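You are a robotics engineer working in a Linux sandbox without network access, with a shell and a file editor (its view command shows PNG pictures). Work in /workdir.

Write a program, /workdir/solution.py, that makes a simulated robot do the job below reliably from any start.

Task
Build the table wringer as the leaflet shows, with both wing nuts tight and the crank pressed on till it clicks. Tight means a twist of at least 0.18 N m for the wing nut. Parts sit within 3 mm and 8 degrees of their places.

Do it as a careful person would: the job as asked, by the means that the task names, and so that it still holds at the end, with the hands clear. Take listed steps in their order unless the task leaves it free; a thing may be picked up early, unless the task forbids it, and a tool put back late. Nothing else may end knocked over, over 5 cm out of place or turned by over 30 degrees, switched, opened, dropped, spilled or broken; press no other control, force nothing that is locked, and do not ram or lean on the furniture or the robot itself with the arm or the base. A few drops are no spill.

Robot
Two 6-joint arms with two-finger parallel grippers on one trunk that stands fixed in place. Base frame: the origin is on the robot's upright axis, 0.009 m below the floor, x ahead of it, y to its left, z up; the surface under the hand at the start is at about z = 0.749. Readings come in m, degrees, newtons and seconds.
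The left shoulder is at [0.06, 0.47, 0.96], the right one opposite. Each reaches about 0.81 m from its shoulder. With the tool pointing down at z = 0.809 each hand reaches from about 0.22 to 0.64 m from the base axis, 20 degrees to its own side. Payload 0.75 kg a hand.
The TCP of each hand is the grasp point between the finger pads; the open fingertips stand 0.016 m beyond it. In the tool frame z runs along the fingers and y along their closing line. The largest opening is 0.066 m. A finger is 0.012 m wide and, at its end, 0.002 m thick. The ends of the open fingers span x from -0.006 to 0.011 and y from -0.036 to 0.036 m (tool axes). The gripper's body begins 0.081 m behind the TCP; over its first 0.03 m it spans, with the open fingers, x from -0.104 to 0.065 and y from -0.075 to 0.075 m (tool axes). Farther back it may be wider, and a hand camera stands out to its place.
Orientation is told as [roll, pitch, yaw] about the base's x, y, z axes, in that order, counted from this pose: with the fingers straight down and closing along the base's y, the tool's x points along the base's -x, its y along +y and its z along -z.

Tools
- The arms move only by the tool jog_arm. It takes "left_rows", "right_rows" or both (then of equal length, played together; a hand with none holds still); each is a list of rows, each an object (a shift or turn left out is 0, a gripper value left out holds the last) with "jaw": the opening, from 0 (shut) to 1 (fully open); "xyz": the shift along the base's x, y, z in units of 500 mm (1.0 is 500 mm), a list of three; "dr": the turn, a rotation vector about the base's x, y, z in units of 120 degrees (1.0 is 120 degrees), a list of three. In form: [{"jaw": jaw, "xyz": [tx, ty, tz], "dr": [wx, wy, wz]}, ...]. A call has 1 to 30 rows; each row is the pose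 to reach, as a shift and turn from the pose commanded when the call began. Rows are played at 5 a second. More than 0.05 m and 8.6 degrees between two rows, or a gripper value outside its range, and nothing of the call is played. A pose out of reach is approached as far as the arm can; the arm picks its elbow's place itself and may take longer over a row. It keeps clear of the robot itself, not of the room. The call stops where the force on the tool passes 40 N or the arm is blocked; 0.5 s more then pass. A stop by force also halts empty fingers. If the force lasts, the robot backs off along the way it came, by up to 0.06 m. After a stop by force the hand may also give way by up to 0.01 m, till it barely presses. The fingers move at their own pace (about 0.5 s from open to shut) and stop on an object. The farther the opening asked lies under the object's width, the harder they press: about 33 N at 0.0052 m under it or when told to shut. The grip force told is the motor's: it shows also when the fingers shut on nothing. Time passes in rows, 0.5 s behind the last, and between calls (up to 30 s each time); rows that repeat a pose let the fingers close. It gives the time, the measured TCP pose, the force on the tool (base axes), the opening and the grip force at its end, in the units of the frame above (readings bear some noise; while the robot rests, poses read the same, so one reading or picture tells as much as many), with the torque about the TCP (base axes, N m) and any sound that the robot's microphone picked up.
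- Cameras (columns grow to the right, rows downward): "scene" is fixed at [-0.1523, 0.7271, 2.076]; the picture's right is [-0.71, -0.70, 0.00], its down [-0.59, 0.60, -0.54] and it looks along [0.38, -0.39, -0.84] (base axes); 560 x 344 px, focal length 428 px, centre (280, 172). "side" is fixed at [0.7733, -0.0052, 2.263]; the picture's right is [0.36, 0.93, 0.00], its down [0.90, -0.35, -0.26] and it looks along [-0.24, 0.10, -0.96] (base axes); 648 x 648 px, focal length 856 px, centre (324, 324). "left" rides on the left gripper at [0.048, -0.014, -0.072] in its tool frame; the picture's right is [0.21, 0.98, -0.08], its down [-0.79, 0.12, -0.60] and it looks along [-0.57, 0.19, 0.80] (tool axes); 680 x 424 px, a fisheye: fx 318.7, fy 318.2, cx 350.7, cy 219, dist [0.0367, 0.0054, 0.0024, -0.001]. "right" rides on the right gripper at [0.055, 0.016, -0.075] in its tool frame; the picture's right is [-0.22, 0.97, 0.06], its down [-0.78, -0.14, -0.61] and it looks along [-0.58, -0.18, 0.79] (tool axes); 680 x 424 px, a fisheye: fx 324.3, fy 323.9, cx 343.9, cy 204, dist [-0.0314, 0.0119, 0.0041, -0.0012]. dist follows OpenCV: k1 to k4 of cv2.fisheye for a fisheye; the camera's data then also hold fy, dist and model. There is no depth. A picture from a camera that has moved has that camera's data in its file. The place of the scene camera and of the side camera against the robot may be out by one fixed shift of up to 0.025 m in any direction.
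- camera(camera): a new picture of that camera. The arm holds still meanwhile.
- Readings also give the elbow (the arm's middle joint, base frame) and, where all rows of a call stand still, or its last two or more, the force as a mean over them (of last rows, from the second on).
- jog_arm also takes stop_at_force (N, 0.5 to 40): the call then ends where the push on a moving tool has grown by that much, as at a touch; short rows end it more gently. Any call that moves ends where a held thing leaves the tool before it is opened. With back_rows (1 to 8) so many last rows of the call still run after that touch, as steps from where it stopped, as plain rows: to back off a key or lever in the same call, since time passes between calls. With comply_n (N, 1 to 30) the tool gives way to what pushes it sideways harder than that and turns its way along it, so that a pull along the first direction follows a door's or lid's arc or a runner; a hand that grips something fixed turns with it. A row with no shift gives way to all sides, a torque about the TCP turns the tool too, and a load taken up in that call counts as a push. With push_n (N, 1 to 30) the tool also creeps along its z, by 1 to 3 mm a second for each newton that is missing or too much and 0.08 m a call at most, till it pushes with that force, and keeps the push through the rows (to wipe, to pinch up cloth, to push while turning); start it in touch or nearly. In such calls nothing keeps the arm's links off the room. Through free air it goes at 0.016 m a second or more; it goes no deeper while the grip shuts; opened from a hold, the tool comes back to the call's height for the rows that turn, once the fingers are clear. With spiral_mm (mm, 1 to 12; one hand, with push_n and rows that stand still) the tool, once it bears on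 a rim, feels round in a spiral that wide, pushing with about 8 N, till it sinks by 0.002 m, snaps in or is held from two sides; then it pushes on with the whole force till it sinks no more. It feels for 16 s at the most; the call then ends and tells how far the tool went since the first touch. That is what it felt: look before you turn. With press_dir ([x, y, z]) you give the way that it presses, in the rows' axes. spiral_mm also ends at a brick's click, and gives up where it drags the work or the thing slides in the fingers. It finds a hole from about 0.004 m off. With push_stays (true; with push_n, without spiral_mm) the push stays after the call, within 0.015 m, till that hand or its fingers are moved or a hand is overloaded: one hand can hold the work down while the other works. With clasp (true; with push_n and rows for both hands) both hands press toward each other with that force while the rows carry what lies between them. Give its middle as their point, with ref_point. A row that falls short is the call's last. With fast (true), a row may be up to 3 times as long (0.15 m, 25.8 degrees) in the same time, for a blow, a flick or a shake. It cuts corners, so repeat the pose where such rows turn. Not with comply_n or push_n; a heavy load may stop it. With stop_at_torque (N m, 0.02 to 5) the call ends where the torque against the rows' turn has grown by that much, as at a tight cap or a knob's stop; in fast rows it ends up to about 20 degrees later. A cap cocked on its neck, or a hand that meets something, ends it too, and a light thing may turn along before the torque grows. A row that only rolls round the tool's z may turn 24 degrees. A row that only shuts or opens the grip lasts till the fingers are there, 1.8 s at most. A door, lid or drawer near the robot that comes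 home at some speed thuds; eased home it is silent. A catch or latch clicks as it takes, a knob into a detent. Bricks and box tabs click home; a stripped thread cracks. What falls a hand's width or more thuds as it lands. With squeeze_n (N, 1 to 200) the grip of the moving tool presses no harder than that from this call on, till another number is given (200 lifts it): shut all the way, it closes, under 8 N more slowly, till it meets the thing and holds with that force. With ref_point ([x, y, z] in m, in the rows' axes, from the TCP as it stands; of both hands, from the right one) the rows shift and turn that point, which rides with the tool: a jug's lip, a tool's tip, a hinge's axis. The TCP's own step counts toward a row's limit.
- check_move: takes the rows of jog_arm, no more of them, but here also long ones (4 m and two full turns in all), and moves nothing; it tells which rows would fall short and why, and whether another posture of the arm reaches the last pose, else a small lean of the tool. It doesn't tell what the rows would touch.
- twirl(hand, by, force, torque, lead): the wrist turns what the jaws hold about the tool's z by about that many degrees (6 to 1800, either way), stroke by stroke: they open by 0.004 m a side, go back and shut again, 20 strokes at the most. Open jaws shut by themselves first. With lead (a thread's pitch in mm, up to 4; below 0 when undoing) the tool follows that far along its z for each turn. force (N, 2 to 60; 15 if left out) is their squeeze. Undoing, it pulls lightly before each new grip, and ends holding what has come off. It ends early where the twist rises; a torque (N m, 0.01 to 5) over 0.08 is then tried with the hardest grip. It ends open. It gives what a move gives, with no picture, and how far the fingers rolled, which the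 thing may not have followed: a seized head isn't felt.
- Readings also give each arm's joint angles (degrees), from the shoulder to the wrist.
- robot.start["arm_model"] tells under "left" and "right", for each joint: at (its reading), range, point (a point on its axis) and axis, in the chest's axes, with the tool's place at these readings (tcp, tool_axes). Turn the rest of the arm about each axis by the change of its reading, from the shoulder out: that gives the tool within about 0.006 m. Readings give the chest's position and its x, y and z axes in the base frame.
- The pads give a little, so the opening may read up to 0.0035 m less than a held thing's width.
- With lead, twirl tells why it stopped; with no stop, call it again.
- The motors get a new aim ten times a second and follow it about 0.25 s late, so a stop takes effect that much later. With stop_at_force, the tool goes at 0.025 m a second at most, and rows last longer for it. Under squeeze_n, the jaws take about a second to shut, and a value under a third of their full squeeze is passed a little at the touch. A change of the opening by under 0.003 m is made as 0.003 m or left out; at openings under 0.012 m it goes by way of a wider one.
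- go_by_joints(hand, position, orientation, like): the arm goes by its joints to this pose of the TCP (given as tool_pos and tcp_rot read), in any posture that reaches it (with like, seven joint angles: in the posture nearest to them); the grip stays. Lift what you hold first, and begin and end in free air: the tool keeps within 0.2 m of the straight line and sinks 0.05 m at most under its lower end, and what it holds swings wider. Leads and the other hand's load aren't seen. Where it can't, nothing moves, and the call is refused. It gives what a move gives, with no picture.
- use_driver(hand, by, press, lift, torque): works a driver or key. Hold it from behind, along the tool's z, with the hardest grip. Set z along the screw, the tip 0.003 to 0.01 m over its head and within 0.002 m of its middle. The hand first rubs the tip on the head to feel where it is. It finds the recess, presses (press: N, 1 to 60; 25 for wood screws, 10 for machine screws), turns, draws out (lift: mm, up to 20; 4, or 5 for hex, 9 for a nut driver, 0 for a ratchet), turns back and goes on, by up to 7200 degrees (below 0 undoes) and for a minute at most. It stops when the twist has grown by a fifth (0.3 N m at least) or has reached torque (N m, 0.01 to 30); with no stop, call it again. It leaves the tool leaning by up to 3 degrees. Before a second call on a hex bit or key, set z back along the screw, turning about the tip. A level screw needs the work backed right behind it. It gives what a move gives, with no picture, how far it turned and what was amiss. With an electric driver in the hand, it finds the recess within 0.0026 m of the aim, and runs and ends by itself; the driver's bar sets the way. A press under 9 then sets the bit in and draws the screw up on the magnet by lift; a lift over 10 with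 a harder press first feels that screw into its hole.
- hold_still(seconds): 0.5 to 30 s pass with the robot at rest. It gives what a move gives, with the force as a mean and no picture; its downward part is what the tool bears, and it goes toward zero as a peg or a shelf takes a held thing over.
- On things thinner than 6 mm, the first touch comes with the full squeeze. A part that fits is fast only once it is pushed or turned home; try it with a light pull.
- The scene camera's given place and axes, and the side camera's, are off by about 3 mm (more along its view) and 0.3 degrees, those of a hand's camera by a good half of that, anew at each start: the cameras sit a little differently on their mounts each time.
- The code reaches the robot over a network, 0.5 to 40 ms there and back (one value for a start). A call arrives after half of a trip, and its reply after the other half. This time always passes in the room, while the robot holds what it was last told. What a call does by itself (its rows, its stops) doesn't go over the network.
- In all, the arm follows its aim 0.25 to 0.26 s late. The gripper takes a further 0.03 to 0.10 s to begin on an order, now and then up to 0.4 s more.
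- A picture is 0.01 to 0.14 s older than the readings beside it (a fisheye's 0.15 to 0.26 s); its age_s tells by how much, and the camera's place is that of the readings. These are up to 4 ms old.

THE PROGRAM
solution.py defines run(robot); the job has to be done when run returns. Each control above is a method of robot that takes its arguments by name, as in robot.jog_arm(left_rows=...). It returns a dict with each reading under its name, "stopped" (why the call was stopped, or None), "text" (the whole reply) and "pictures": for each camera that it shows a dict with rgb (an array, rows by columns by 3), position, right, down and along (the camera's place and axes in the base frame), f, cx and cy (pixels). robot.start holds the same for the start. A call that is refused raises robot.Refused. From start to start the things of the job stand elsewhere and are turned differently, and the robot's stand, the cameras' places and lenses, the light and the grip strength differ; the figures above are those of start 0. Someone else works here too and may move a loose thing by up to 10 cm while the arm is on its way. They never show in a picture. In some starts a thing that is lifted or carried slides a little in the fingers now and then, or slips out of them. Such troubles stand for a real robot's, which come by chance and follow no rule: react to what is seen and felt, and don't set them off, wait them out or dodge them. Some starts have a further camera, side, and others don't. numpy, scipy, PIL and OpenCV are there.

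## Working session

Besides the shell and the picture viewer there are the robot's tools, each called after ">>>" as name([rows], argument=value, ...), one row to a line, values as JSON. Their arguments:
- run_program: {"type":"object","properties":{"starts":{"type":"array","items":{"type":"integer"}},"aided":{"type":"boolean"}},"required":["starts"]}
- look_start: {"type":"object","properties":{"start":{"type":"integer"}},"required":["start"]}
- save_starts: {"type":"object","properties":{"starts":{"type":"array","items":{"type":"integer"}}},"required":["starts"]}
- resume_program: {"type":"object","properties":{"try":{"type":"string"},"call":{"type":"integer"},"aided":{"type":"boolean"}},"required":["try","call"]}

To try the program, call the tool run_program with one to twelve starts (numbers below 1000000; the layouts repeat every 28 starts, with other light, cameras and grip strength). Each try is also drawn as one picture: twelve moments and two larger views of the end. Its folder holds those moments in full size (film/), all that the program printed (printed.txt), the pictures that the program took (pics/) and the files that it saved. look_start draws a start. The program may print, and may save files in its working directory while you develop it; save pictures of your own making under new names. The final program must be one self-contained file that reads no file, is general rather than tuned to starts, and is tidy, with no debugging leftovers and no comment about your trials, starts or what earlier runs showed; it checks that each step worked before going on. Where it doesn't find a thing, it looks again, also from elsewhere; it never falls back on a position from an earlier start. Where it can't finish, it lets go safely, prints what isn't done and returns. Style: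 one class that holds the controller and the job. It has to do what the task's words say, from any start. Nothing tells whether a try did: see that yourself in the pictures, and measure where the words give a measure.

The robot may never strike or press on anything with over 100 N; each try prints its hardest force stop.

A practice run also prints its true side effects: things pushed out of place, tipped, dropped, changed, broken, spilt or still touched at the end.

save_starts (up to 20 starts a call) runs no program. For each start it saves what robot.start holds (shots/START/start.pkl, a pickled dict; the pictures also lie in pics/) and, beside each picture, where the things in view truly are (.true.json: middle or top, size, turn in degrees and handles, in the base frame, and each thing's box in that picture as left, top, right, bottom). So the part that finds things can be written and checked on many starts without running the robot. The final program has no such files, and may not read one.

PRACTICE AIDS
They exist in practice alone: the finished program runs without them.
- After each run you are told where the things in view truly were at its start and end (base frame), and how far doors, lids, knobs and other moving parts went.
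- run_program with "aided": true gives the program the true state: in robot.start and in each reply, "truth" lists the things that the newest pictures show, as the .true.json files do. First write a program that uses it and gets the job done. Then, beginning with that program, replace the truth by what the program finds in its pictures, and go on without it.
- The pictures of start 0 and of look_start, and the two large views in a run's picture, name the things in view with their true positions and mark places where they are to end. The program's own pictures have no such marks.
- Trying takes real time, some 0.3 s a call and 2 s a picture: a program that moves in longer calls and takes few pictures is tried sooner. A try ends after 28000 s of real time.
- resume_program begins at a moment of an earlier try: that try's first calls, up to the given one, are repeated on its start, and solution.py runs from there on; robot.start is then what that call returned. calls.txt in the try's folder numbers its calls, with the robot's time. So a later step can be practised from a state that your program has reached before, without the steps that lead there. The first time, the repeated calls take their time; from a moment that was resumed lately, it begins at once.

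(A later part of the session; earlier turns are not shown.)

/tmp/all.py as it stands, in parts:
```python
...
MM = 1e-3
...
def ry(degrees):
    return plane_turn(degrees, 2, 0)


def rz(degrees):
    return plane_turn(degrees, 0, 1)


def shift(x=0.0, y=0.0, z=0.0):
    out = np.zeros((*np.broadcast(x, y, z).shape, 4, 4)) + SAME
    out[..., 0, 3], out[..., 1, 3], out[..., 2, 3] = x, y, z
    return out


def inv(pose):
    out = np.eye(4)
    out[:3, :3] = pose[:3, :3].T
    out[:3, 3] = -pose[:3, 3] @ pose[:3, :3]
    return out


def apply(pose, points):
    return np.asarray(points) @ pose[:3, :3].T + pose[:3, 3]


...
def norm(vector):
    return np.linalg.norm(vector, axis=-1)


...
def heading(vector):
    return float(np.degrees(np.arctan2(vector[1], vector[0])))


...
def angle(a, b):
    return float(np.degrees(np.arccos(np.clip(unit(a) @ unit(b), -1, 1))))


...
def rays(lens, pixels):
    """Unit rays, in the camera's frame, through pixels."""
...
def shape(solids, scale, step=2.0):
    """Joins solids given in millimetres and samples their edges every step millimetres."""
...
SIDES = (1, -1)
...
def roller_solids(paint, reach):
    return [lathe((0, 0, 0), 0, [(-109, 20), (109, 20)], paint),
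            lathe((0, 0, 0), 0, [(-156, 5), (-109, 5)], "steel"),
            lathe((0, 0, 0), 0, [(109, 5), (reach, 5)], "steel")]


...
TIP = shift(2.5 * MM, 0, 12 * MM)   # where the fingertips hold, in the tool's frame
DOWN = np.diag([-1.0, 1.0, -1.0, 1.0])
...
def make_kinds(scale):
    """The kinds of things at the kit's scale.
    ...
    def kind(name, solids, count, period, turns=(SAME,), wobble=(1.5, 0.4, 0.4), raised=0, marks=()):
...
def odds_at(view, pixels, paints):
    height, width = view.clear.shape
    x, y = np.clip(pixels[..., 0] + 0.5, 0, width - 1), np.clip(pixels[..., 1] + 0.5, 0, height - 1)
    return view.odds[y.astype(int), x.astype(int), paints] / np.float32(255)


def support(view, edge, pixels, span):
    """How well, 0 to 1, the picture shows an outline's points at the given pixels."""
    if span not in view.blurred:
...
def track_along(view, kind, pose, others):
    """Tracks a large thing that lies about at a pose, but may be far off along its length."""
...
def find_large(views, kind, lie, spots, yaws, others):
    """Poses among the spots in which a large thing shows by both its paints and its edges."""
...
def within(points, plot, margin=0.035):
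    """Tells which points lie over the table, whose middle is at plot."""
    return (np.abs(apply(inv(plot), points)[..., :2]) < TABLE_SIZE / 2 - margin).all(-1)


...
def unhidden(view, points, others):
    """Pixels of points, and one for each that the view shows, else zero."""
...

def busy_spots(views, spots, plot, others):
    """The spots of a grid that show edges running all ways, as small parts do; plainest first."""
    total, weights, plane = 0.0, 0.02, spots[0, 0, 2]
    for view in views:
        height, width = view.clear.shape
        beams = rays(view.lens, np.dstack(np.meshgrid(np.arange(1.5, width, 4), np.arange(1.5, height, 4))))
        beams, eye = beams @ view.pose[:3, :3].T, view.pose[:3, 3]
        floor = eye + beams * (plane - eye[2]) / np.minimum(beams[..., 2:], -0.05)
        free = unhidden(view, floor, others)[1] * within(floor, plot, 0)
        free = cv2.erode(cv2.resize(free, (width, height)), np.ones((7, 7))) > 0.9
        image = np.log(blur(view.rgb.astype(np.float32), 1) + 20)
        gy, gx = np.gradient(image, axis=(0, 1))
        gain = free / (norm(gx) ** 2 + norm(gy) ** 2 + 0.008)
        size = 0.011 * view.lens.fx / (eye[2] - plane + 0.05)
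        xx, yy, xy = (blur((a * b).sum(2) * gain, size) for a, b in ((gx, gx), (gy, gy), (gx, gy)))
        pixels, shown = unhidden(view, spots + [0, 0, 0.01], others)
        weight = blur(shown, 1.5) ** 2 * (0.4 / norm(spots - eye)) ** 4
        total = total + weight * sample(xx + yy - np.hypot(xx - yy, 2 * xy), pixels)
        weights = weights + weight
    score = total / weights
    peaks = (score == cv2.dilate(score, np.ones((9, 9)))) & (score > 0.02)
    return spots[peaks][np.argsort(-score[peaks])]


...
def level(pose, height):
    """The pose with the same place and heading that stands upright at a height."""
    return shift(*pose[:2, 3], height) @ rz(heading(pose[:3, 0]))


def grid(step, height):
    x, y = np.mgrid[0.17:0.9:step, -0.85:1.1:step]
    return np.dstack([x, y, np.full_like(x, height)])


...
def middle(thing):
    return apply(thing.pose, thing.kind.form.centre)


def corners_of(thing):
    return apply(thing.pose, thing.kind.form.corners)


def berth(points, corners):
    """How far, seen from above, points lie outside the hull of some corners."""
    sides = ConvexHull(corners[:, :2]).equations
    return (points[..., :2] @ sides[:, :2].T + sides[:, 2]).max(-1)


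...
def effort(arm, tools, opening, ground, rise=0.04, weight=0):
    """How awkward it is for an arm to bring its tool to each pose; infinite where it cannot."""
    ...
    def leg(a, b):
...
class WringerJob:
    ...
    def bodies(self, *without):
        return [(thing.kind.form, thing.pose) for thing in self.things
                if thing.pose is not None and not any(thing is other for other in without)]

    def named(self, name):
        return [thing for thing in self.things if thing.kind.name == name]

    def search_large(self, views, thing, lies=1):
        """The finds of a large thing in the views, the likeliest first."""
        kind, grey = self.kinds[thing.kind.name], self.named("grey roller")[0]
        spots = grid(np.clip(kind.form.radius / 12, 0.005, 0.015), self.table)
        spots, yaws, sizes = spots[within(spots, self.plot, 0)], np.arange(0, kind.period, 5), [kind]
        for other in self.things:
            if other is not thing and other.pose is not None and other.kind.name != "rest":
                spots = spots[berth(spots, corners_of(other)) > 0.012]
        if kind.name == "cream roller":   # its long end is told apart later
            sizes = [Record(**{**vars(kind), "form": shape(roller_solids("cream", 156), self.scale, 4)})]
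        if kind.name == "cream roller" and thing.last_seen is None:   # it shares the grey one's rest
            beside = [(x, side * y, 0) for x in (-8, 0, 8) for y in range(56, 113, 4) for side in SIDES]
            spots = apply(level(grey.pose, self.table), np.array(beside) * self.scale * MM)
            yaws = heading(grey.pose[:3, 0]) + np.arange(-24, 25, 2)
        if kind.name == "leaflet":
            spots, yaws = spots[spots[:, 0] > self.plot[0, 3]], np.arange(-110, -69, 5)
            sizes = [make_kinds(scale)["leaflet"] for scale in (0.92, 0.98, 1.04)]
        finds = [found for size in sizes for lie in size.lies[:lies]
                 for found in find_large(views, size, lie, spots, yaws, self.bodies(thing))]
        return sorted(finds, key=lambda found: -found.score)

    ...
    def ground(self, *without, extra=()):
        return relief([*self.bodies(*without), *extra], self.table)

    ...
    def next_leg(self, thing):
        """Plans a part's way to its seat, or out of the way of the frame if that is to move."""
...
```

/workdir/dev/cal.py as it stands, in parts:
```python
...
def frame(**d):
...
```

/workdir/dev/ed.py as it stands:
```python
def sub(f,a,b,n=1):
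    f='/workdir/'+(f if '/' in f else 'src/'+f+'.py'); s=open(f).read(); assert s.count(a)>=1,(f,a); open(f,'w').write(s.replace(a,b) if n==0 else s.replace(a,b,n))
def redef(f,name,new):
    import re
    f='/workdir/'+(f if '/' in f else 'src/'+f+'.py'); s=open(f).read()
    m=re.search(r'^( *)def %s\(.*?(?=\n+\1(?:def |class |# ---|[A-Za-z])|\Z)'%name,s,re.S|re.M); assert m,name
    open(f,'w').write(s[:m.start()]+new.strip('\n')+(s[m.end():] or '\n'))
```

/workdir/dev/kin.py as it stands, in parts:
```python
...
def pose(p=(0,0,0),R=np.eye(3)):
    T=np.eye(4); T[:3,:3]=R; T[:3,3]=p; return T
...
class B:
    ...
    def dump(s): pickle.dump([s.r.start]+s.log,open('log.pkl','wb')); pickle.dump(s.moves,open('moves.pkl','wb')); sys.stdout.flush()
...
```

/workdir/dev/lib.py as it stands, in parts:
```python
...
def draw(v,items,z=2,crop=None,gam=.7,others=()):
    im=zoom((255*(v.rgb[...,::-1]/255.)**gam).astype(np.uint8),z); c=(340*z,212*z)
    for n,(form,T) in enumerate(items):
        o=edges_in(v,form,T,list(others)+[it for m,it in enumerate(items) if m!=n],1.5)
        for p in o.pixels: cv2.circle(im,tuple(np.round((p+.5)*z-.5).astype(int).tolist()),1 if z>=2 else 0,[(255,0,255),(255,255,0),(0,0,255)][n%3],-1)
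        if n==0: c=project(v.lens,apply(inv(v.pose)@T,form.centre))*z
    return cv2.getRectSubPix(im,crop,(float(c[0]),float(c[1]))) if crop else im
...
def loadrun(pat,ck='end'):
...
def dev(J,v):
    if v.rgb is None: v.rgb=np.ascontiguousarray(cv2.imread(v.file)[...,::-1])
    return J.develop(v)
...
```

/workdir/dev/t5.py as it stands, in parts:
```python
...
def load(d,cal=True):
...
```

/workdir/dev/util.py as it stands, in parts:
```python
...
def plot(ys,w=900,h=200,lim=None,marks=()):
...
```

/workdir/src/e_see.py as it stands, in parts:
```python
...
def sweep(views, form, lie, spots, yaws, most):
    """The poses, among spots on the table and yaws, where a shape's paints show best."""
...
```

View /tmp/t.jpg

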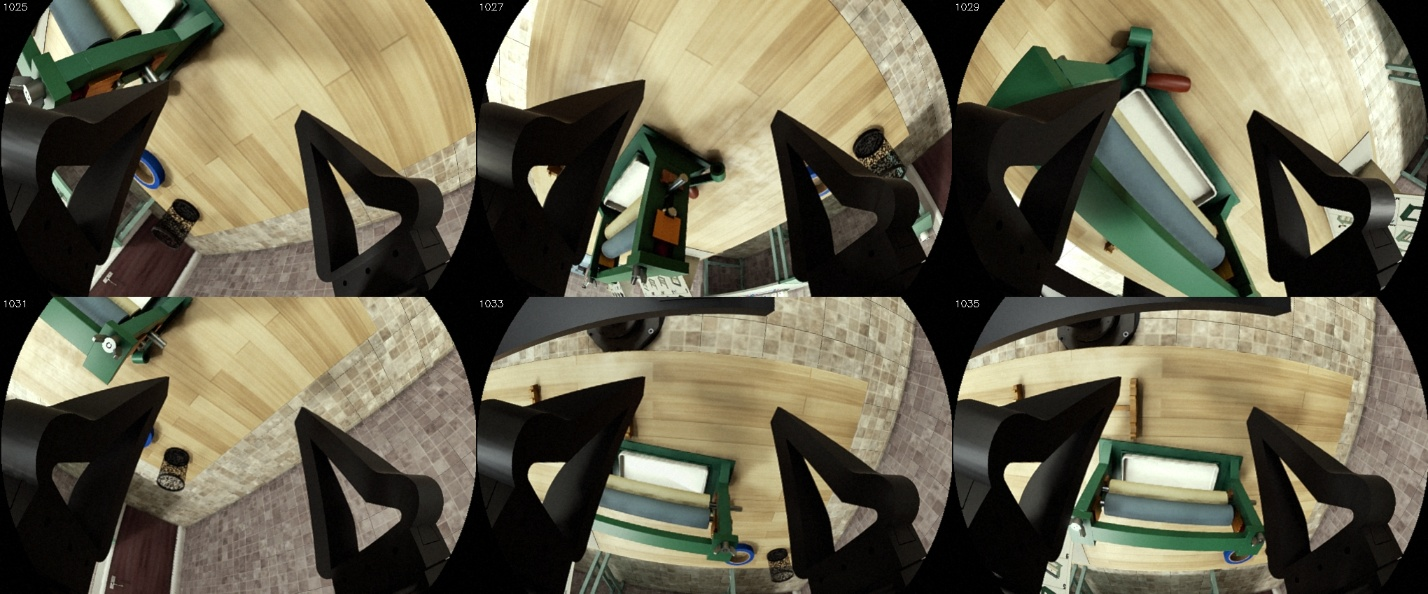

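```bash
cd /workdir/dev; sed -n '/^def expect/,$p' ../src/e_see.py; cat > q32.py <<'E'
from lib import *
J,V,seen=loadrun('070_start182'); c=J.named('crank')[0]; p=np.array([.646,.484,.75])
for n in (1027,1029,1065,1073,1083,1087):
    v=dev(J,[v for v in V if v.n==n][0]); t=time.time()
    F=J.search_large([v],c,2); print(n,[(round(f.score,2),int(norm(middle(f)-p)*1e3)) for f in F],round(time.time()-t,1))
    S=grid(.005,J.table); S=S[norm(S-p)<.04]
    for lie in c.kind.lies:
        print('   near',[(round(f.score,2),int(norm(apply(f.pose,c.kind.form.centre)-p)*1e3)) for f in sweep([v],c.kind.form,lie,S,np.arange(0,360,5),2)],[(round(f.score,2),int(norm(middle(f)-p)*1e3)) for f in find_large([v],c.kind,lie,S,np.arange(0,360,5),J.bodies(c))])
E
python q32.py
```

```text
def expect(form, pose, slack, axes=np.eye(4), about=None):
    """A prior for a fit; slack holds millimetres along and degrees about the given axes."""
    pivot = axes.copy()
    pivot[:3, 3] = apply(pose, form.centre) if about is None else about
    return Record(form=form, pose=pose, pivot=pivot,
                  spread=np.array(slack, float) * np.repeat([MM, np.pi / 180], 3))


def stepped(prior, step):
    return prior.pivot @ nudge(step) @ inv(prior.pivot) @ prior.pose


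def edges_in(view, form, pose, others, spacing=3.0):
    back = inv(view.pose)
    return outline(view, form, back @ pose, [(f, back @ p) for f, p in others], spacing)


def pixels_after(view, prior, edge, steps):
    points = displaced(prior, steps, apply(prior.pose, edge.points))
    return project(view.lens, apply(inv(view.pose), points))


def hunt(view, prior, others=(), count=1200):
    """Tries many poses round the prior, ever closer to the best; gives the step to that one."""
    best, dice = np.zeros(6), np.random.default_rng(0)
    for narrow, span in ((1.2, 4.0), (0.45, 2.5), (0.15, 1.2)):
        edge = edges_in(view, prior.form, stepped(prior, best), others)
        if len(edge.pixels) < 8:
            break
        some = dice.permutation(len(edge.pixels))[:120]
        edge = Record(points=edge.points[some], normals=edge.normals[some],
                      paints=edge.paints[:, some])
        steps = best + np.vstack([np.zeros(6), dice.normal(size=(count, 6))]) * prior.spread * narrow
        score = support(view, edge, pixels_after(view, prior, edge, steps), span).mean(1)
        best = steps[(score - 0.002 * np.square(steps / prior.spread).sum(1)).argmax()]
        count = count // 2
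    return best


def fit(views, prior, others=(), step=np.zeros(6), reaches=(6, 3, 2)):
    """Draws a shape's outline onto the pictures' edges; tells the pose and how well it shows."""
    probes = np.vstack([np.zeros(6), 1e-5 * np.eye(6)])
    firmness = np.diag(prior.spread ** -2.0)
    for reach in reaches:
        found = []
        for view in views:
            edge = edges_in(view, prior.form, stepped(prior, step), others)
            if len(edge.pixels) > 3:
                found.append((view, edge, *nearest_edges(view, edge, reach)))
        if not found:
            return Record(pose=prior.pose, score=0.0, weakest=0.0, count=0, firmness=firmness)
        weight, width = np.concatenate([item[3] for item in found]), max(reach / 4, 0.5)
        for _ in range(4):
            errors = np.hstack([((pixels_after(view, prior, edge, step + probes) - target)
                                 * edge.normals).sum(2) for view, edge, target, _ in found])
            slopes, errors = (errors[1:] - errors[0]) / 1e-5, errors[0]
            pull = slopes * weight / (width ** 2 + errors ** 2) / 4
            step = step - np.linalg.solve(pull @ slopes.T + firmness,
                                          pull @ errors + firmness @ step)
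    met, telling = weight * np.exp(-0.5 * errors ** 2), np.square(unit(slopes[:3].T).T[:2])
    return Record(pose=stepped(prior, step), score=met.sum() / (len(met) + 5), count=len(met),
                  weakest=((telling @ met + 0.5) / (telling.sum(1) + 2)).min(),
                  firmness=pull @ slopes.T + firmness)


def track(view, prior, others=(), count=1200):
    return fit([view], prior, others, hunt(view, prior, others, count))


def merit(found):
    return found.score + found.weakest


def probe_of(form, lie):
    """Points inside a shape that lies on the table, their paints, and a ring of points round it."""
    dice = np.random.default_rng(0)
    points = dice.uniform(form.low, form.high, (3000, 3))
    depth = np.maximum.reduceat(points @ form.planes[:, :3].T + form.planes[:, 3], form.starts, 1)
    inside = np.flatnonzero(depth.min(1) < 0)[:60 if form.radius > 0.05 else 16]
    corners = apply(lie, form.corners)
    hull = corners[ConvexHull(corners[:, :2]).vertices, :2]
    hull = np.vstack([hull, hull[:1]])
    way = np.concatenate([[0], np.cumsum(norm(np.diff(hull, axis=0)))])
    marks = np.linspace(0, way[-1], len(inside) * 2 // 3, endpoint=False)
    ring = np.column_stack([np.interp(marks, way, hull[:, i]) for i in range(2)])
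    ring += 0.014 * unit(np.roll(ring, -1, 0) - np.roll(ring, 1, 0)) @ [[0, -1], [1, 0]]
    height = min(apply(lie, form.centre)[2], 0.025)
    return Record(inside=apply(lie, points[inside]), paints=form.paints[depth[inside].argmin(1)],
                  ring=np.insert(ring, 2, height, 1))


def likeness(views, points, paints):
    """Mean odds, over the views that show them, that points bear the given paints."""
    total = weights = 0.0
    for view in views:
        seen = apply(inv(view.pose), points)
        pixels = project(view.lens, seen)
        weight = sample(view.clear, pixels) * np.minimum(0.4 / norm(seen), 1.3) ** 3
        total, weights = total + weight * odds_at(view, pixels, paints), weights + weight
    return (total + 0.015) / (weights + 0.05)


def sweep(views, form, lie, spots, yaws, most):
    """The poses, among spots on the table and yaws, where a shape's paints show best."""
    probe = probe_of(form, lie)
    middle = norm(probe.inside[:, :2]).argmin()
    paint = np.bincount(probe.paints).argmax()
    hint = likeness(views, spots + [0, 0, probe.inside[middle, 2]], probe.paints[middle])
    spots = spots[np.argsort(-hint)[:min(900, max(1, (hint > 0.35).sum()))]]
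    scores = np.array([
        likeness(views, spots[:, None] + apply(rz(yaw), probe.inside), probe.paints).mean(1)
        - 0.7 * likeness(views, spots[:, None] + apply(rz(yaw), probe.ring), paint).mean(1)
        for yaw in yaws])
    found = []
    while len(found) < most and scores.max() > -1:
        i, j = np.unravel_index(scores.argmax(), scores.shape)
        found.append(Record(pose=shift(*spots[j]) @ rz(yaws[i]) @ lie, score=scores[i, j]))
        scores[:, norm(spots - spots[j]) < 0.025] = -1
    return found


def best_views(views, form, pose, others, count):
    """The views that show most of a shape, and from nearest."""
    points = apply(pose, form.points[::max(1, len(form.points) // 40)])

    def worth(view):
        seen = apply(inv(view.pose), points)
        front = cast_all([(f, inv(view.pose) @ p) for f, p in others], unit(seen))[0] > norm(seen)
        shown = sample(view.clear, project(view.lens, seen)) * front
        return shown.mean() ** 2 / norm(seen).mean() ** 2

    ranked = sorted(((worth(view), i) for i, view in enumerate(views)), reverse=True)[:count]
    return [views[i] for value, i in ranked if value > 0.3 * ranked[0][0]]

1027 [] 1.0
   near [(np.float64(0.36), 30), (np.float64(0.36), 32)] [(np.float64(0.46), 25), (np.float64(0.43), 29), (np.float64(0.47), 8)]
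   near [(np.float64(0.36), 17), (np.float64(0.34), 37)] [(np.float64(0.4), 19), (np.float64(0.36), 40), (np.float64(0.34), 45)]
1029 [(np.float64(0.68), 283), (np.float64(0.49), 16), (np.float64(0.39), 35), (np.float64(0.39), 243), (np.float64(0.38), 257)] 1.2
   near [(np.float64(0.47), 35), (np.float64(0.44), 21)] [(np.float64(0.54), 26), (np.float64(0.51), 15), (np.float64(0.37), 35)]
   near [(np.float64(0.58), 21), (np.float64(0.44), 37)] [(np.float64(0.66), 28), (np.float64(0.51), 29), (np.float64(0.44), 14)]
1065 [(np.float64(0.47), 19), (np.float64(0.41), 68), (np.float64(0.37), 201), (np.float64(0.37), 46), (np.float64(0.35), 180), (np.float64(0.31), 190)] 0.6
   near [(np.float64(0.48), 21), (np.float64(0.39), 17)] [(np.float64(0.56), 12), (np.float64(0.56), 3), (np.float64(0.43), 20)]
   near [(np.float64(0.57), 21), (np.float64(0.35), 37)] [(np.float64(0.68), 23), (np.float64(0.38), 60), (np.float64(0.36), 41)]
1073 [(np.float64(0.73), 200), (np.float64(0.63), 281), (np.float64(0.49), 207), (np.float64(0.49), 236), (np.float64(0.48), 8), (np.float64(0.4), 254)] 0.5
   near [(np.float64(0.44), 32), (np.float64(0.4), 12)] [(np.float64(0.51), 39), (np.float64(0.47), 13), (np.float64(0.36), 24)]
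   near [(np.float64(0.56), 18), (np.float64(0.33), 37)] [(np.float64(0.73), 23), (np.float64(0.35), 30), (np.float64(0.37), 12)]
1083 [(np.float64(0.73), 278), (np.float64(0.58), 296)] 0.6
   near [(np.float64(0.42), 11), (np.float64(0.41), 37)] [(np.float64(0.48), 14), (np.float64(0.55), 28), (np.float64(0.4), 35)]
   near [(np.float64(0.55), 16), (np.float64(0.36), 36)] [(np.float64(0.67), 29), (np.float64(0.44), 32), (np.float64(0.33), 33)]
1087 [(np.float64(0.94), 297), (np.float64(0.81), 288), (np.float64(0.73), 272), (np.float64(0.66), 312)] 0.7
   near [(np.float64(0.41), 11), (np.float64(0.41), 36)] [(np.float64(0.48), 16), (np.float64(0.54), 18), (np.float64(0.41), 17)]
   near [(np.float64(0.55), 16), (np.float64(0.35), 33)] [(np.float64(0.73), 24), (np.float64(0.4), 30), (np.float64(0.36), 41)]
```

```bash
cd /workdir/dev; python - <<'E'
from ed import *
sub('f_find','''def busy_spots(''','''def bare_field(view, plot, plane, others):
    """One for each pixel that shows the table, or a level plane over it, past the other bodies."""
    height, width = view.clear.shape
    beams = rays(view.lens, np.dstack(np.meshgrid(np.arange(1.5, width, 4), np.arange(1.5, height, 4))))
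    beams, eye = beams @ view.pose[:3, :3].T, view.pose[:3, 3]
    floor = eye + beams * (plane - eye[2]) / np.minimum(beams[..., 2:], -0.05)
    return cv2.resize(unhidden(view, floor, others)[1] * within(floor, plot, 0), (width, height))


def busy_spots(''')
sub('f_find','''        height, width = view.clear.shape
        beams = rays(view.lens, np.dstack(np.meshgrid(np.arange(1.5, width, 4), np.arange(1.5, height, 4))))
        beams, eye = beams @ view.pose[:3, :3].T, view.pose[:3, 3]
        floor = eye + beams * (plane - eye[2]) / np.minimum(beams[..., 2:], -0.05)
        free = unhidden(view, floor, others)[1] * within(floor, plot, 0)
        free = cv2.erode(cv2.resize(free, (width, height)), np.ones((7, 7))) > 0.9
''','''        eye = view.pose[:3, 3]
        free = cv2.erode(bare_field(view, plot, plane, others), np.ones((7, 7))) > 0.9
''')
sub('h_look','''        finds = [found for size in sizes for lie in size.lies[:lies]
''','''        if kind.name in ("crank", "bar") and thing.last_seen is not None:   # the frame has their paint
            views = [Record(**{**vars(view), "clear": bare_field(view, self.plot, self.table, self.bodies(thing))})
                     for view in views]
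        finds = [found for size in sizes for lie in size.lies[:lies]
''')
E
cat > q32.py <<'E'
from lib import *
J,V,seen=loadrun('070_start182'); c=J.named('crank')[0]; p=np.array([.646,.484,.75]); ims=[]
for wob in ((1.5,2,2),(4,7,7)):
  c.kind.wobble=wob
  for n in (1029,1065,1073,1083,1087):
    c.pose=None
    v=dev(J,[v for v in V if v.n==n][0]); t=time.time()
    F=J.search_large([v],c,2); print(n,[(float(round(f.score,2)),int(norm(middle(f)-p)*1e3)) for f in F],round(time.time()-t,1))
    g=track_along(v,c.kind,F[0].pose,J.bodies(c)); print('  ',g.score,g.weakest,middle(Record(kind=c.kind,pose=g.pose)),angle(g.pose[:3,2],[0,0,1]))
    ims.append(draw(v,[(c.kind.form,g.pose)],2,(260,260),others=J.bodies(c)))
    c.pose=g.pose; c.grudges=0
    try: leg=J.next_leg(c); print('   leg',leg.cost,leg.grip.width,leg.stop is None)
    except Setback as e: print('  ',e)
cv2.imwrite('/tmp/t.jpg',np.vstack([np.hstack(ims[:5]),np.hstack(ims[5:])]))
E
python q32.py
```

```text
1029 [(0.34, 18), (0.29, 312), (0.26, 47), (0.25, 68), (0.24, 156), (0.18, 292)] 0.5
   0.05292605594320065 0.042455899924121514 [0.63 0.49 0.75] 87.92375109169609
   no hand can get at it
1065 [(0.38, 201), (0.35, 180), (0.31, 190), (0.3, 220), (0.27, 205), (0.26, 232)] 0.6
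   0.0334796936137647 0.04019374089888683 [0.84 0.53 0.75] 87.56570304046593
   no hand can get at it
1073 [(0.77, 2), (0.56, 9), (0.33, 76), (0.29, 45), (0.29, 64), (0.24, 36)] 0.6
   0.20562923379851275 0.2124710883901978 [0.65 0.48 0.75] 91.36536008008997
   no hand can get at it
1083 [(0.69, 3), (0.47, 15), (0.32, 70), (0.3, 77), (0.27, 43), (0.17, 359)] 0.4
   0.24799485931766474 0.19713338168650724 [0.65 0.48 0.75] 88.01076916275628
   no hand can get at it
1087 [(0.65, 3), (0.47, 7), (0.34, 76), (0.31, 70), (0.26, 39), (0.26, 269)] 0.5
   0.22485175227368256 0.1840577355562718 [0.65 0.48 0.75] 89.70297943223902
   no hand can get at it
1029 [(0.34, 16), (0.29, 312), (0.26, 47), (0.26, 67), (0.24, 156), (0.18, 292)] 0.5
   0.05318204277825392 0.06339761287751744 [0.63 0.49 0.75] 85.81525885368815
   no hand can get at it
1065 [(0.38, 201), (0.36, 183), (0.31, 189), (0.31, 220), (0.28, 213), (0.27, 232)] 0.6
   0.030107838964794912 0.04041045393410739 [0.84 0.53 0.75] 87.34732542589902
   no hand can get at it
1073 [(0.83, 2), (0.56, 8), (0.33, 75), (0.29, 45), (0.29, 44), (0.2, 22)] 0.5
   0.4413418400342116 0.4407183774238441 [0.65 0.48 0.75] 102.03256088538971
   no hand can get at it
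1083 [(0.73, 4), (0.47, 16), (0.33, 63), (0.31, 73), (0.28, 43), (0.17, 359)] 0.5
   0.44893180859030285 0.44509875195471316 [0.65 0.48 0.76] 101.95871671819813
   no hand can get at it
1087 [(0.76, 4), (0.48, 7), (0.35, 72), (0.3, 72), (0.26, 39), (0.26, 269)] 0.5
   0.4722443641524788 0.46497874206039896 [0.65 0.48 0.76] 101.68288957564425
   no hand can get at it
```

View /tmp/t.jpg

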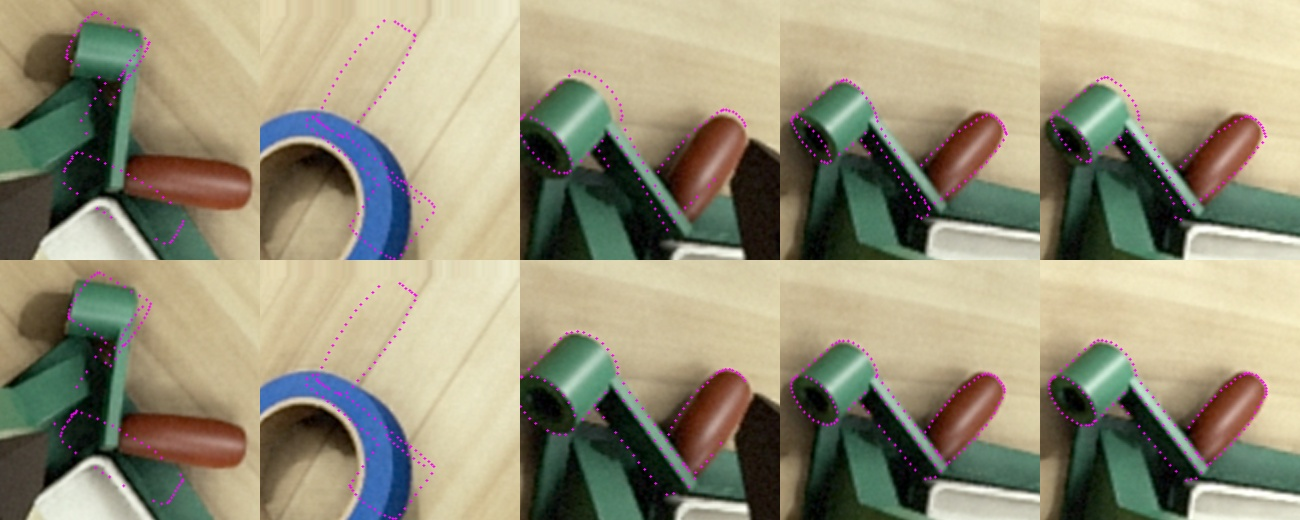

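```bash
cd /workdir/dev; cat > q33.py <<'E'
from lib import *
J,V,seen=loadrun('070_start182'); c=J.named('crank')[0]; c.kind.wobble=(4,7,7); c.pose=None
v=dev(J,[v for v in V if v.n==1087][0]); F=J.search_large([v],c,2); c.pose=track_along(v,c.kind,F[0].pose,J.bodies(c)).pose; pickle.dump(c.pose,open('/tmp/cp.pkl','wb'))
arm=J.arms['left']; g=J.ground(c); k=J.scale
a,b,r=np.reshape(np.meshgrid(np.arange(0,360,10),np.arange(0,70,5),np.arange(0,360,10)),(3,-1)); R=rz(a)@ry(b)@rz(r-a)@DOWN
for nm,p,w in(('hub',(0,0,13),26),('handle',(56,0,62),22),('tip',(56,0,76),20)):
    P=apply(c.pose,np.array(p)*k*MM); T=shift(*P)@R@inv(TIP); e=effort(arm,T,(w*k+9)*MM,g,.02); al=np.abs(T[:,:3,1]@c.pose[:3,2])
    print(nm,apply(inv(J.frame.pose),P)*1e3,np.isfinite(e).sum(),e.min())
    for lim in(.15,.35,.5): 
        m=np.where(al<lim,e,np.inf); i=m.argmin(); print('  ',lim,np.isfinite(m).sum(),m[i],a[i],b[i],T[i,2,1])
    m=np.where(al>.93,e,np.inf); i=m.argmin(); print('   axial',np.isfinite(m).sum(),m[i],a[i],b[i],T[i,2,1])
E
python q33.py
```

```text
hub [168.61 -85.59  18.72] 0 inf
   0.15 0 inf 0 0 0.0
   0.35 0 inf 0 0 0.0
   0.5 0 inf 0 0 0.0
   axial 0 inf 0 0 0.0
handle [ 88.93 -85.41  18.93] 0 inf
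   0.15 0 inf 0 0 0.0
   0.35 0 inf 0 0 0.0
   0.5 0 inf 0 0 0.0
   axial 0 inf 0 0 0.0
tip [ 79.03 -96.25  15.89] 2 9.251884509754474
   0.15 0 inf 0 0 0.0
   0.35 0 inf 0 0 0.0
   0.5 0 inf 0 0 0.0
   axial 0 inf 0 0 0.0
```

```bash
cd /workdir/dev; python - <<'E'
from ed import *
redef('h_look','search_large','''    def search_large(self, views, thing, lies=1):
        """The finds of a large thing in the views, the likeliest first."""
        kind, grey, others = self.kinds[thing.kind.name], self.named("grey roller")[0], self.bodies(thing)
        spots = grid(np.clip(kind.form.radius / 12, 0.005, 0.015), self.table)
        spots, yaws, sizes = spots[within(spots, self.plot, 0)], np.arange(0, kind.period, 5), [kind]
        room = 0.012
        if kind.name in ("crank", "bar") and thing.last_seen is not None:
            room, views = -0.015, [Record(**vars(view)) for view in views]
            for view in views:   # it may lean on the frame, which has the same paint
                view.clear = bare_field(view, self.plot, self.table + DECK, others)
            if berth(thing.last_seen, corners_of(self.frame)) < 0.15:
                kind.wobble = (3, 7, 7)
        for other in self.things:
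            if other is not thing and other.pose is not None and other.kind.name != "rest":
                spots = spots[berth(spots, corners_of(other)) > room]
        if kind.name == "cream roller":   # its long end is told apart later
            sizes = [Record(**{**vars(kind), "form": shape(roller_solids("cream", 156), self.scale, 4)})]
        if kind.name == "cream roller" and thing.last_seen is None:   # it shares the grey one's rest
            beside = [(x, side * y, 0) for x in (-8, 0, 8) for y in range(56, 113, 4) for side in SIDES]
            spots = apply(level(grey.pose, self.table), np.array(beside) * self.scale * MM)
            yaws = heading(grey.pose[:3, 0]) + np.arange(-24, 25, 2)
        if kind.name == "leaflet":
            spots, yaws = spots[spots[:, 0] > self.plot[0, 3]], np.arange(-110, -69, 5)
            sizes = [make_kinds(scale)["leaflet"] for scale in (0.92, 0.98, 1.04)]
        finds = [found for size in sizes for lie in size.lies[:lies]
                 for found in find_large(views, size, lie, spots, yaws, others)]
        return sorted(finds, key=lambda found: -found.score)
''')
E
cat > q32.py <<'E'
from lib import *
J,V,seen=loadrun('070_start182'); c=J.named('crank')[0]; p=np.array([.646,.484,.75]); ims=[]
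for DECK in (.0105,0):
  for n in (1027,1029,1065,1067,1073,1077,1083,1087,1121,1127):
    c.pose=None
    v=dev(J,[v for v in V if v.n==n][0]); t=time.time()
    F=J.search_large([v],c,2); print(n,[(float(round(f.score,2)),int(norm(middle(f)-p)*1e3)) for f in F][:4],round(time.time()-t,1))
  S=[dev(J,v) for v in V if 1030<v.n<1060]; F=J.search_large(S,c,2); print(len(S),[(float(round(f.score,2)),int(norm(middle(f)-p)*1e3)) for f in F])
E
python q32.py;  cat ../runs/06[3-7]_*/out.txt ../runs/070*/out.txt | grep -a SETBACK | sed 's/.*SETBACK//' | sort | uniq -c | sort -rn | head -32
```

```text
1027 [(0.76, 3), (0.63, 60), (0.54, 8), (0.49, 42)] 0.6
1029 [(0.91, 3), (0.85, 72), (0.77, 61), (0.63, 78)] 0.8
1065 [(0.88, 3), (0.58, 55), (0.56, 25), (0.48, 40)] 0.6
1067 [(0.54, 83), (0.45, 40), (0.41, 13), (0.39, 175)] 0.5
1073 [(0.8, 23), (0.58, 50), (0.55, 21), (0.48, 46)] 0.6
1077 [(0.62, 4), (0.57, 50), (0.51, 26), (0.45, 54)] 0.6
1083 [(0.7, 78), (0.62, 30), (0.59, 53), (0.53, 22)] 0.6
1087 [(0.71, 77), (0.7, 23), (0.64, 50), (0.53, 16)] 0.7
1121 [(0.59, 54), (0.54, 68), (0.53, 17), (0.53, 18)] 0.6
1127 [(0.89, 3), (0.6, 26), (0.58, 55), (0.54, 56)] 0.6
14 [(0.72, 8), (0.55, 303), (0.54, 8), (0.53, 116), (0.46, 143), (0.43, 289)]
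1027 [(0.76, 3), (0.63, 60), (0.54, 8), (0.49, 42)] 0.6
1029 [(0.91, 3), (0.85, 72), (0.77, 61), (0.63, 78)] 0.8
1065 [(0.88, 3), (0.58, 55), (0.56, 25), (0.48, 40)] 0.6
1067 [(0.54, 83), (0.45, 40), (0.41, 13), (0.39, 175)] 0.5
1073 [(0.8, 23), (0.58, 50), (0.55, 21), (0.48, 46)] 0.6
1077 [(0.62, 4), (0.57, 50), (0.51, 26), (0.45, 54)] 0.6
1083 [(0.7, 78), (0.62, 30), (0.59, 53), (0.53, 22)] 0.6
1087 [(0.71, 77), (0.7, 23), (0.64, 50), (0.53, 16)] 0.7
1121 [(0.59, 54), (0.54, 68), (0.53, 17), (0.53, 18)] 0.6
1127 [(0.89, 3), (0.6, 26), (0.58, 55), (0.54, 56)] 0.6
14 [(0.72, 8), (0.55, 303), (0.54, 8), (0.53, 116), (0.46, 143), (0.43, 289)]
     45  it is nowhere to be seen [persist>fit_part>search_again]
     36  no grip is within reach [fit_part>next_leg>relay]
     32  no hand can get at it [fit_part>next_leg>odd_pinch]
     30  it has moved [fit_part>advance>grasp]
     24  it does not go in [fit_part>advance>insert]
     22  it is not where it was [advance>grasp>see_lying]
     19  it is nowhere to be seen [fit_part>next_leg>search_again]
     16  no grip is within reach [clear_away>next_leg>relay]
     13  the fingers ran into something [fit_part>advance>grasp]
     12  it does not sit right [persist>fit_part]
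     10  it has slipped out of the fingers [withdraw>follow>follow]
     10  it has slipped out of the fingers [travel>follow>follow]
      7  its thread does not catch [fit_part>advance>start_nut]
      7  it is not held as it should be [fit_part>advance>check_load]
      6  it is out of reach [advance>grasp>travel]
      6  it has slipped out of the fingers [push>follow>follow]
      4  there is no room to put it down [fit_part>advance>set_aside]
      4  it takes too many attempts [fit_part>press_crank>persist]
      4  it has slipped out of the fingers [line>follow>follow]
      3  the arm was stopped on its way [advance>put_down>travel]
      3  no hand can get at it [clear_away>next_leg>odd_pinch]
      3  it is not on its stud [persist>fit_part>tighten]
      2  it sits askew in the fingers [advance>start_nut>check_wings]
      2  it jams [advance>insert>lower]
      2  it is out of reach [advance>grasp>line]
      2  it is not seen at its seat [fit_part>press_crank>seat_error]
      2  it has slipped in the fingers [start_nut>check_load>see_load]
      2  it has moved [clear_away>advance>grasp]
      2  it has just moved [fit_part>advance>grasp]
      2  it has just moved [clear_away>advance>grasp]
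      1  the frame is not where it was [draw_frame_near>pull_frame>see_frame]
      1  the fingers missed it [persist>fit_part>advance]
```

```bash
cd /workdir/dev; ./lo 070_start195 836 960 'frame frame|twist|boss' | cut -c1-150 | head -40; python - <<'E'
from lib import *
V,seen=pickle.load(open('/workdir/runs/070_start195/views.pkl','rb')); last=None
for n,T in seen:
    for o in T:
        if 'nut' in o['name'] and 800<n<960 and o['centre'][2]<.9 and (o['centre'],o['yaw'])!=last: last=(o['centre'],o['yaw']); print(n,o['centre'],o['yaw'],o['tilt'],end=' | ')
E
echo; for r in 070_start177 070_start173 070_start190; do ./lo $r 750 1400 'frame frame|seated|prod F' | sed -n '/cent/,$p' | cut -c1-120 | sed 's/tilt 90.*//; s/yz.*tilt//' | awk '/SEAT/{printf "%s %s>%s ", $4,$5,$(NF-2); next}{print}'; done
```

```text
 0 0 == checkpoint find cpu 0
 836 1248 == checkpoint wing-1 cpu 139
 836 1248 LEG wing left cost 0.1 at [395.6 616.8 756.1] tilt 0 seat
 838 1250 lying wing s5 w6 n91 [-1.4 9.1 -0.1 -1 1.2 2.6] 
 838 1250 SETBACK it is not where it was [advance>grasp>see_lying]
 844 1257 LEG wing left cost 4.3 at [618.3 522.5 752.9] tilt 35 odd
 846 1265 lying wing s30 w29 n74 [0 0.2 -0.6 3.9 -8.8 1.7] 
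 848 1267 lying wing s34 w34 n78 [0.1 -0.5 -1.5 -1 -0.6 -0.5] 
 850 1270 grasp wing [0.7 -0.2 2.4 0.1 -0.5 -0.1] 
 852 1272 SETBACK the fingers missed it [persist>fit_part>advance]
 861 1288 LEG wing left cost 9.4 at [624.5 510.5 752.8] tilt 40 odd
 863 1296 lying wing s34 w33 n73 [0.2 0.4 0 0.5 1.7 0.7] 
 865 1299 lying wing s34 w29 n79 [0 -0.1 -0.7 0.5 -1.5 -0.7] 
 867 1301 grasp wing [0 0.2 -1.3 -0.1 0.4 0 ] 
 869 1304 SETBACK there is no room to put it down [fit_part>advance>set_aside]
 880 1320 LEG wing left cost 8.1 at [635.4 510.7 752.8] tilt 40 odd
 882 1325 lying wing s36 w37 n74 [0.9 0.4 -0.9 1.6 -0.1 1.9] 
 884 1328 lying wing s36 w34 n89 [-0.4 -0.3 -0.9 0.4 0.6 -0.4] 
 886 1330 grasp wing [-0.8 0.4 -0.7 0.1 -0.1 0.3] 
 888 1333 SETBACK there is no room to put it down [fit_part>advance>set_aside]
 899 1349 LEG wing left cost 6.8 at [636.2 510.4 752.8] tilt 40 odd
 901 1355 lying wing s39 w39 n75 [0.7 0.5 -0.7 1.5 0.8 0.6] 
 903 1357 lying wing s39 w38 n78 [-0.1 -0.6 -1.1 0.1 -0.6 0.2] 
 905 1360 grasp wing [-0.4 -1.6 -1.2 -0.4 0.2 0.1] 
 907 1362 SETBACK there is no room to put it down [fit_part>advance>set_aside]
 918 1378 LEG wing left cost 9.7 at [636.4 505.2 752.8] tilt 35 odd
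 920 1386 lying wing s33 w34 n68 [1.1 1.2 -0.3 0.7 1 -1.8] 
 922 1388 lying wing s37 w36 n67 [0.5 -0.2 -0.6 0.5 -0.1 0.1] 
 924 1391 grasp wing [-0.1 -1.5 1.3 -0.1 0.3 -0.3] 
 929 1399 down wing [1.2 1.5 1.2 0.3 -0.2 0.2] 
 931 1401 LEG wing left cost 12.1 at [523.5 610.8 752.8] tilt 30 [345.9 627.9 747.2]
 931 1401 SETBACK it is out of reach [advance>grasp>travel]
 933 1405 LEG wing left cost 12.1 at [523.5 610.8 752.8] tilt 30 [345.9 627.9 747.2]
 933 1405 SETBACK it is out of reach [advance>grasp>travel]
 935 1409 LEG wing left cost 13.6 at [523.5 610.8 752.8] tilt 0 [484.5 557.9 753.7]
 937 1412 lying wing s35 w34 n72 [2.7 2.8 -1.6 -1.4 -3.6 -17.1] 
 937 1412 SETBACK it has moved [fit_part>advance>grasp]
 939 1416 LEG wing left cost 13.6 at [528.4 611.4 752.8] tilt 4 [484.5 557.9 753.7]
 941 1418 lying wing s37 w36 n71 [0.1 0 -1.9 4.6 2.6 0.8] 
 943 1420 lying wing s35 w35 n98 [0.6 0.4 -0.9 0.1 -1.2 -0.7] 
801 [0.611, 0.529, 0.749] 120.0 90 | 851 [0.617, 0.518, 0.749] -103.0 90 | 852 [0.617, 0.518, 0.749] 154.0 90 | 868 [0.624, 0.521, 0.75] 116.0 90 | 869 [0.623, 0.519, 0.787] 132.0 90 | 870 [0.623, 0.519, 0.787] 133.0 90 | 872 [0.623, 0.519, 0.787] 132.0 90 | 874 [0.626, 0.521, 0.758] 114.0 90 | 875 [0.633, 0.521, 0.749] -153.0 120 | 876 [0.629, 0.519, 0.749] -153.0 90 | 887 [0.629, 0.519, 0.749] -100.0 90 | 888 [0.627, 0.518, 0.788] -136.0 91 | 889 [0.627, 0.518, 0.788] -132.0 91 | 890 [0.627, 0.518, 0.788] -129.0 91 | 891 [0.627, 0.518, 0.788] -126.0 91 | 892 [0.627, 0.518, 0.788] -123.0 91 | 893 [0.629, 0.519, 0.756] -101.0 91 | 894 [0.63, 0.518, 0.749] -144.0 90 | 905 [0.629, 0.518, 0.749] -145.0 90 | 906 [0.629, 0.518, 0.75] -86.0 92 | 907 [0.627, 0.513, 0.789] -95.0 93 | 911 [0.627, 0.513, 0.789] -94.0 93 | 912 [0.63, 0.514, 0.756] -91.0 92 | 913 [0.63, 0.513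, 0.749] -65.0 90 | 914 [0.63, 0.513, 0.749] -154.0 90 | 923 [0.63, 0.513, 0.749] -155.0 90 | 924 [0.63, 0.513, 0.749] -156.0 90 | 925 [0.633, 0.512, 0.75] -102.0 92 | 926 [0.631, 0.507, 0.79] -108.0 93 | 927 [0.521, 0.617, 0.776] -56.0 91 | 928 [0.52, 0.618, 0.767] -54.0 90 | 929 [0.52, 0.619, 0.752] -56.0 91 | 930 [0.52, 0.618, 0.749] -143.0 90 | 946 [0.52, 0.617, 0.749] 52.0 90 | 947 [0.52, 0.616, 0.791] -153.0 90 | 949 [0.477, 0.574, 0.777] -83.0 94 | 950 [0.477, 0.574, 0.777] -82.0 94 | 951 [0.478, 0.573, 0.765] -82.0 95 | 952 [0.479, 0.573, 0.752] -78.0 95 | 953 [0.479, 0.572, 0.749] -95.0 90 | 
1153 1812 == checkpoint cent cpu 188
cream [-7.5>[-7.7 cream [-6>[-7.7 cream [-6.9>[-7.7 cream [-6.7>[-7.7 grey [-6.3>[-7.2 grey [-6.1>[-7.2 grey [-6.1>[-7.2 grey [-6.4>[-7.2 1211 1930 prod 6.5 frame [-0.9 0.9 -0.2 -0.4 0.5 -0.5] T eng 20.6 yz [-0.9 -27.2] 
cream [1.4>[1.5 cream [1.7>[1.5 cream [2.3>[1.5 cream [1.7>[1.5 grey [-0.8>[-0.2 grey [0>[-0.2 grey [0>[-0.2 grey [0.1>[-0.2 1251 2001 prod 1.0 frame [1 2.2 2 0.3 -0.4 0.2] T eng 20.6 yz [-0.4 -27.2] 
cream [-2.1>[-1.5 cream [-1.6>[-1.5 cream [-0.8>[-1.5 cream [-1.2>[-1.5 grey [-2.2>[-2.3 grey [-1.9>[-2.3 grey [-2>[-2.3 grey [-2.1>[-2.3 1291 2073 prod 1.7 frame [-0.6 -1.1 0.1 -0.6 0.4 0.2] T eng 20.6 yz [-1.1 -27.2] 
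cream [2.5>[2.5 cream [3.4>[2.5 cream [2.7>[2.5 cream [2.7>[2.5 grey [2>[1.8 grey [2.3>[1.8 grey [2.3>[1.8 grey [2.3>[1.8 1332 2150 prod 2.5 frame [0.6 -1.2 -1.3 -0.3 -0.4 -0.1] T eng 21.6 yz [-0.6 -27.2] 
cream [-1.8>[0.5 cream [-0.8>[0.5 cream [-0.2>[0.5 cream [-0.1>[0.5 grey [0.1>[-0.2 grey [-0.1>[-0.2 grey [0>[-0.2 grey [0>[-0.2 The wringer is built.
1354 2196 == checkpoint end cpu 220
 761 1173 == checkpoint cent cpu 118
cream [-8.2>[-0.9 cream [-2.6>[-0.9 cream [-1.8>[-0.9 cream [-2>[-0.9 grey [-0.5>[-3.1 grey [-1.6>[-3.1 grey [-1.6>[-3.1 grey [-1.7>[-3.1  799 1232 prod 1.9 frame [-1.2 0.1 -0.4 0.4 0.4 -0.5] T eng 18.9 yz [1.6 -24.4] 
cream [2.7>[1.3 cream [2>[1.3 cream [2.1>[1.3 cream [1.9>[1.3 grey [-0.2>[-0.9 grey [0>[-0.9 grey [0.1>[-0.9 grey [0.3>[-0.9  835 1300 prod 1.1 frame [0.2 -1.7 -0.2 -0.2 -0.2 -0.2] T eng 18.9 yz [1.4 -24.4] 
cream [-0.4>[-2.3 cream [-1.2>[-2.3 cream [-1.3>[-2.3 cream [-1.5>[-2.3 grey [-2.7>[-4 grey [-2.5>[-4 grey [-2.6>[-4 grey [-2.4>[-4  872 1365 prod 2.0 frame [-0.5 1 0.5 0.1 0.7 -0.7] T eng 18.9 yz [1.1 -24.4] 
cream [3.9>[2.2 cream [3.3>[2.2 cream [2.3>[2.2 cream [2.4>[2.2 grey [2.1>[1.4 grey [2.3>[1.4 grey [2.2>[1.4 grey [2.3>[1.4  907 1431 prod 2.3 frame [0.5 -1.2 1.2 0.2 0 0.2] T eng 18.9 yz [0.9 -24.4] 
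cream [0.8>[-1.4 cream [-0.1>[-1.4 cream [-0.2>[-1.4 cream [-0.3>[-1.4 grey [-0.7>[-1.7 grey [-0.6>[-1.7 grey [-0.6>[-1.7 grey [-0.4>[-1.7 The wringer is built.
 927 1472 == checkpoint end cpu 148
 924 1437 == checkpoint cent cpu 140
cream [-5.2>[-2.8 cream [-3.3>[-2.8 cream [-3.1>[-2.8 cream [-3.2>[-2.8 grey [-1.7>[-0.8 grey [-1.8>[-0.8 grey [-1.8>[-0.8 grey [-1.8>[-0.8  971 1524 prod 2.6 frame [-0.6 0.1 1 0.1 0.3 -0.3] T eng 19.8 yz [-0.9 -25.5] 
cream [4.3>[2.3 cream [2.6>[2.3 cream [2.8>[2.3 cream [2.2>[2.3 grey [2.5>[2.2 grey [1.6>[2.2 grey [1.9>[2.2 grey [2>[2.2 1012 1597 prod 2.1 frame [-0.1 -0.6 0.9 -0.2 0.1 -0.4] T eng 19.8 yz [-1.1 -25.5] 
cream [-1.9>[-3.8 cream [-3.5>[-3.8 cream [-3.5>[-3.8 cream [-4.1>[-3.8 grey [-1.4>[-3.9 grey [-2.1>[-3.9 grey [-2.4>[-3.9 grey [-2.6>[-3.9 1061 1684 prod 3.4 frame [-0.3 -1.2 -1.1 -0.6 0 0.3] T eng 19.8 yz [-1.3 -25.5] 
cream [2.4>[0.3 cream [0.8>[0.3 cream [1>[0.3 cream [0.7>[0.3 grey [0.4>[-0.8 grey [-0.7>[-0.8 grey [-0.7>[-0.8 grey [-0.5>[-0.8 The wringer is built.
1079 1719 == checkpoint end cpu 164
```

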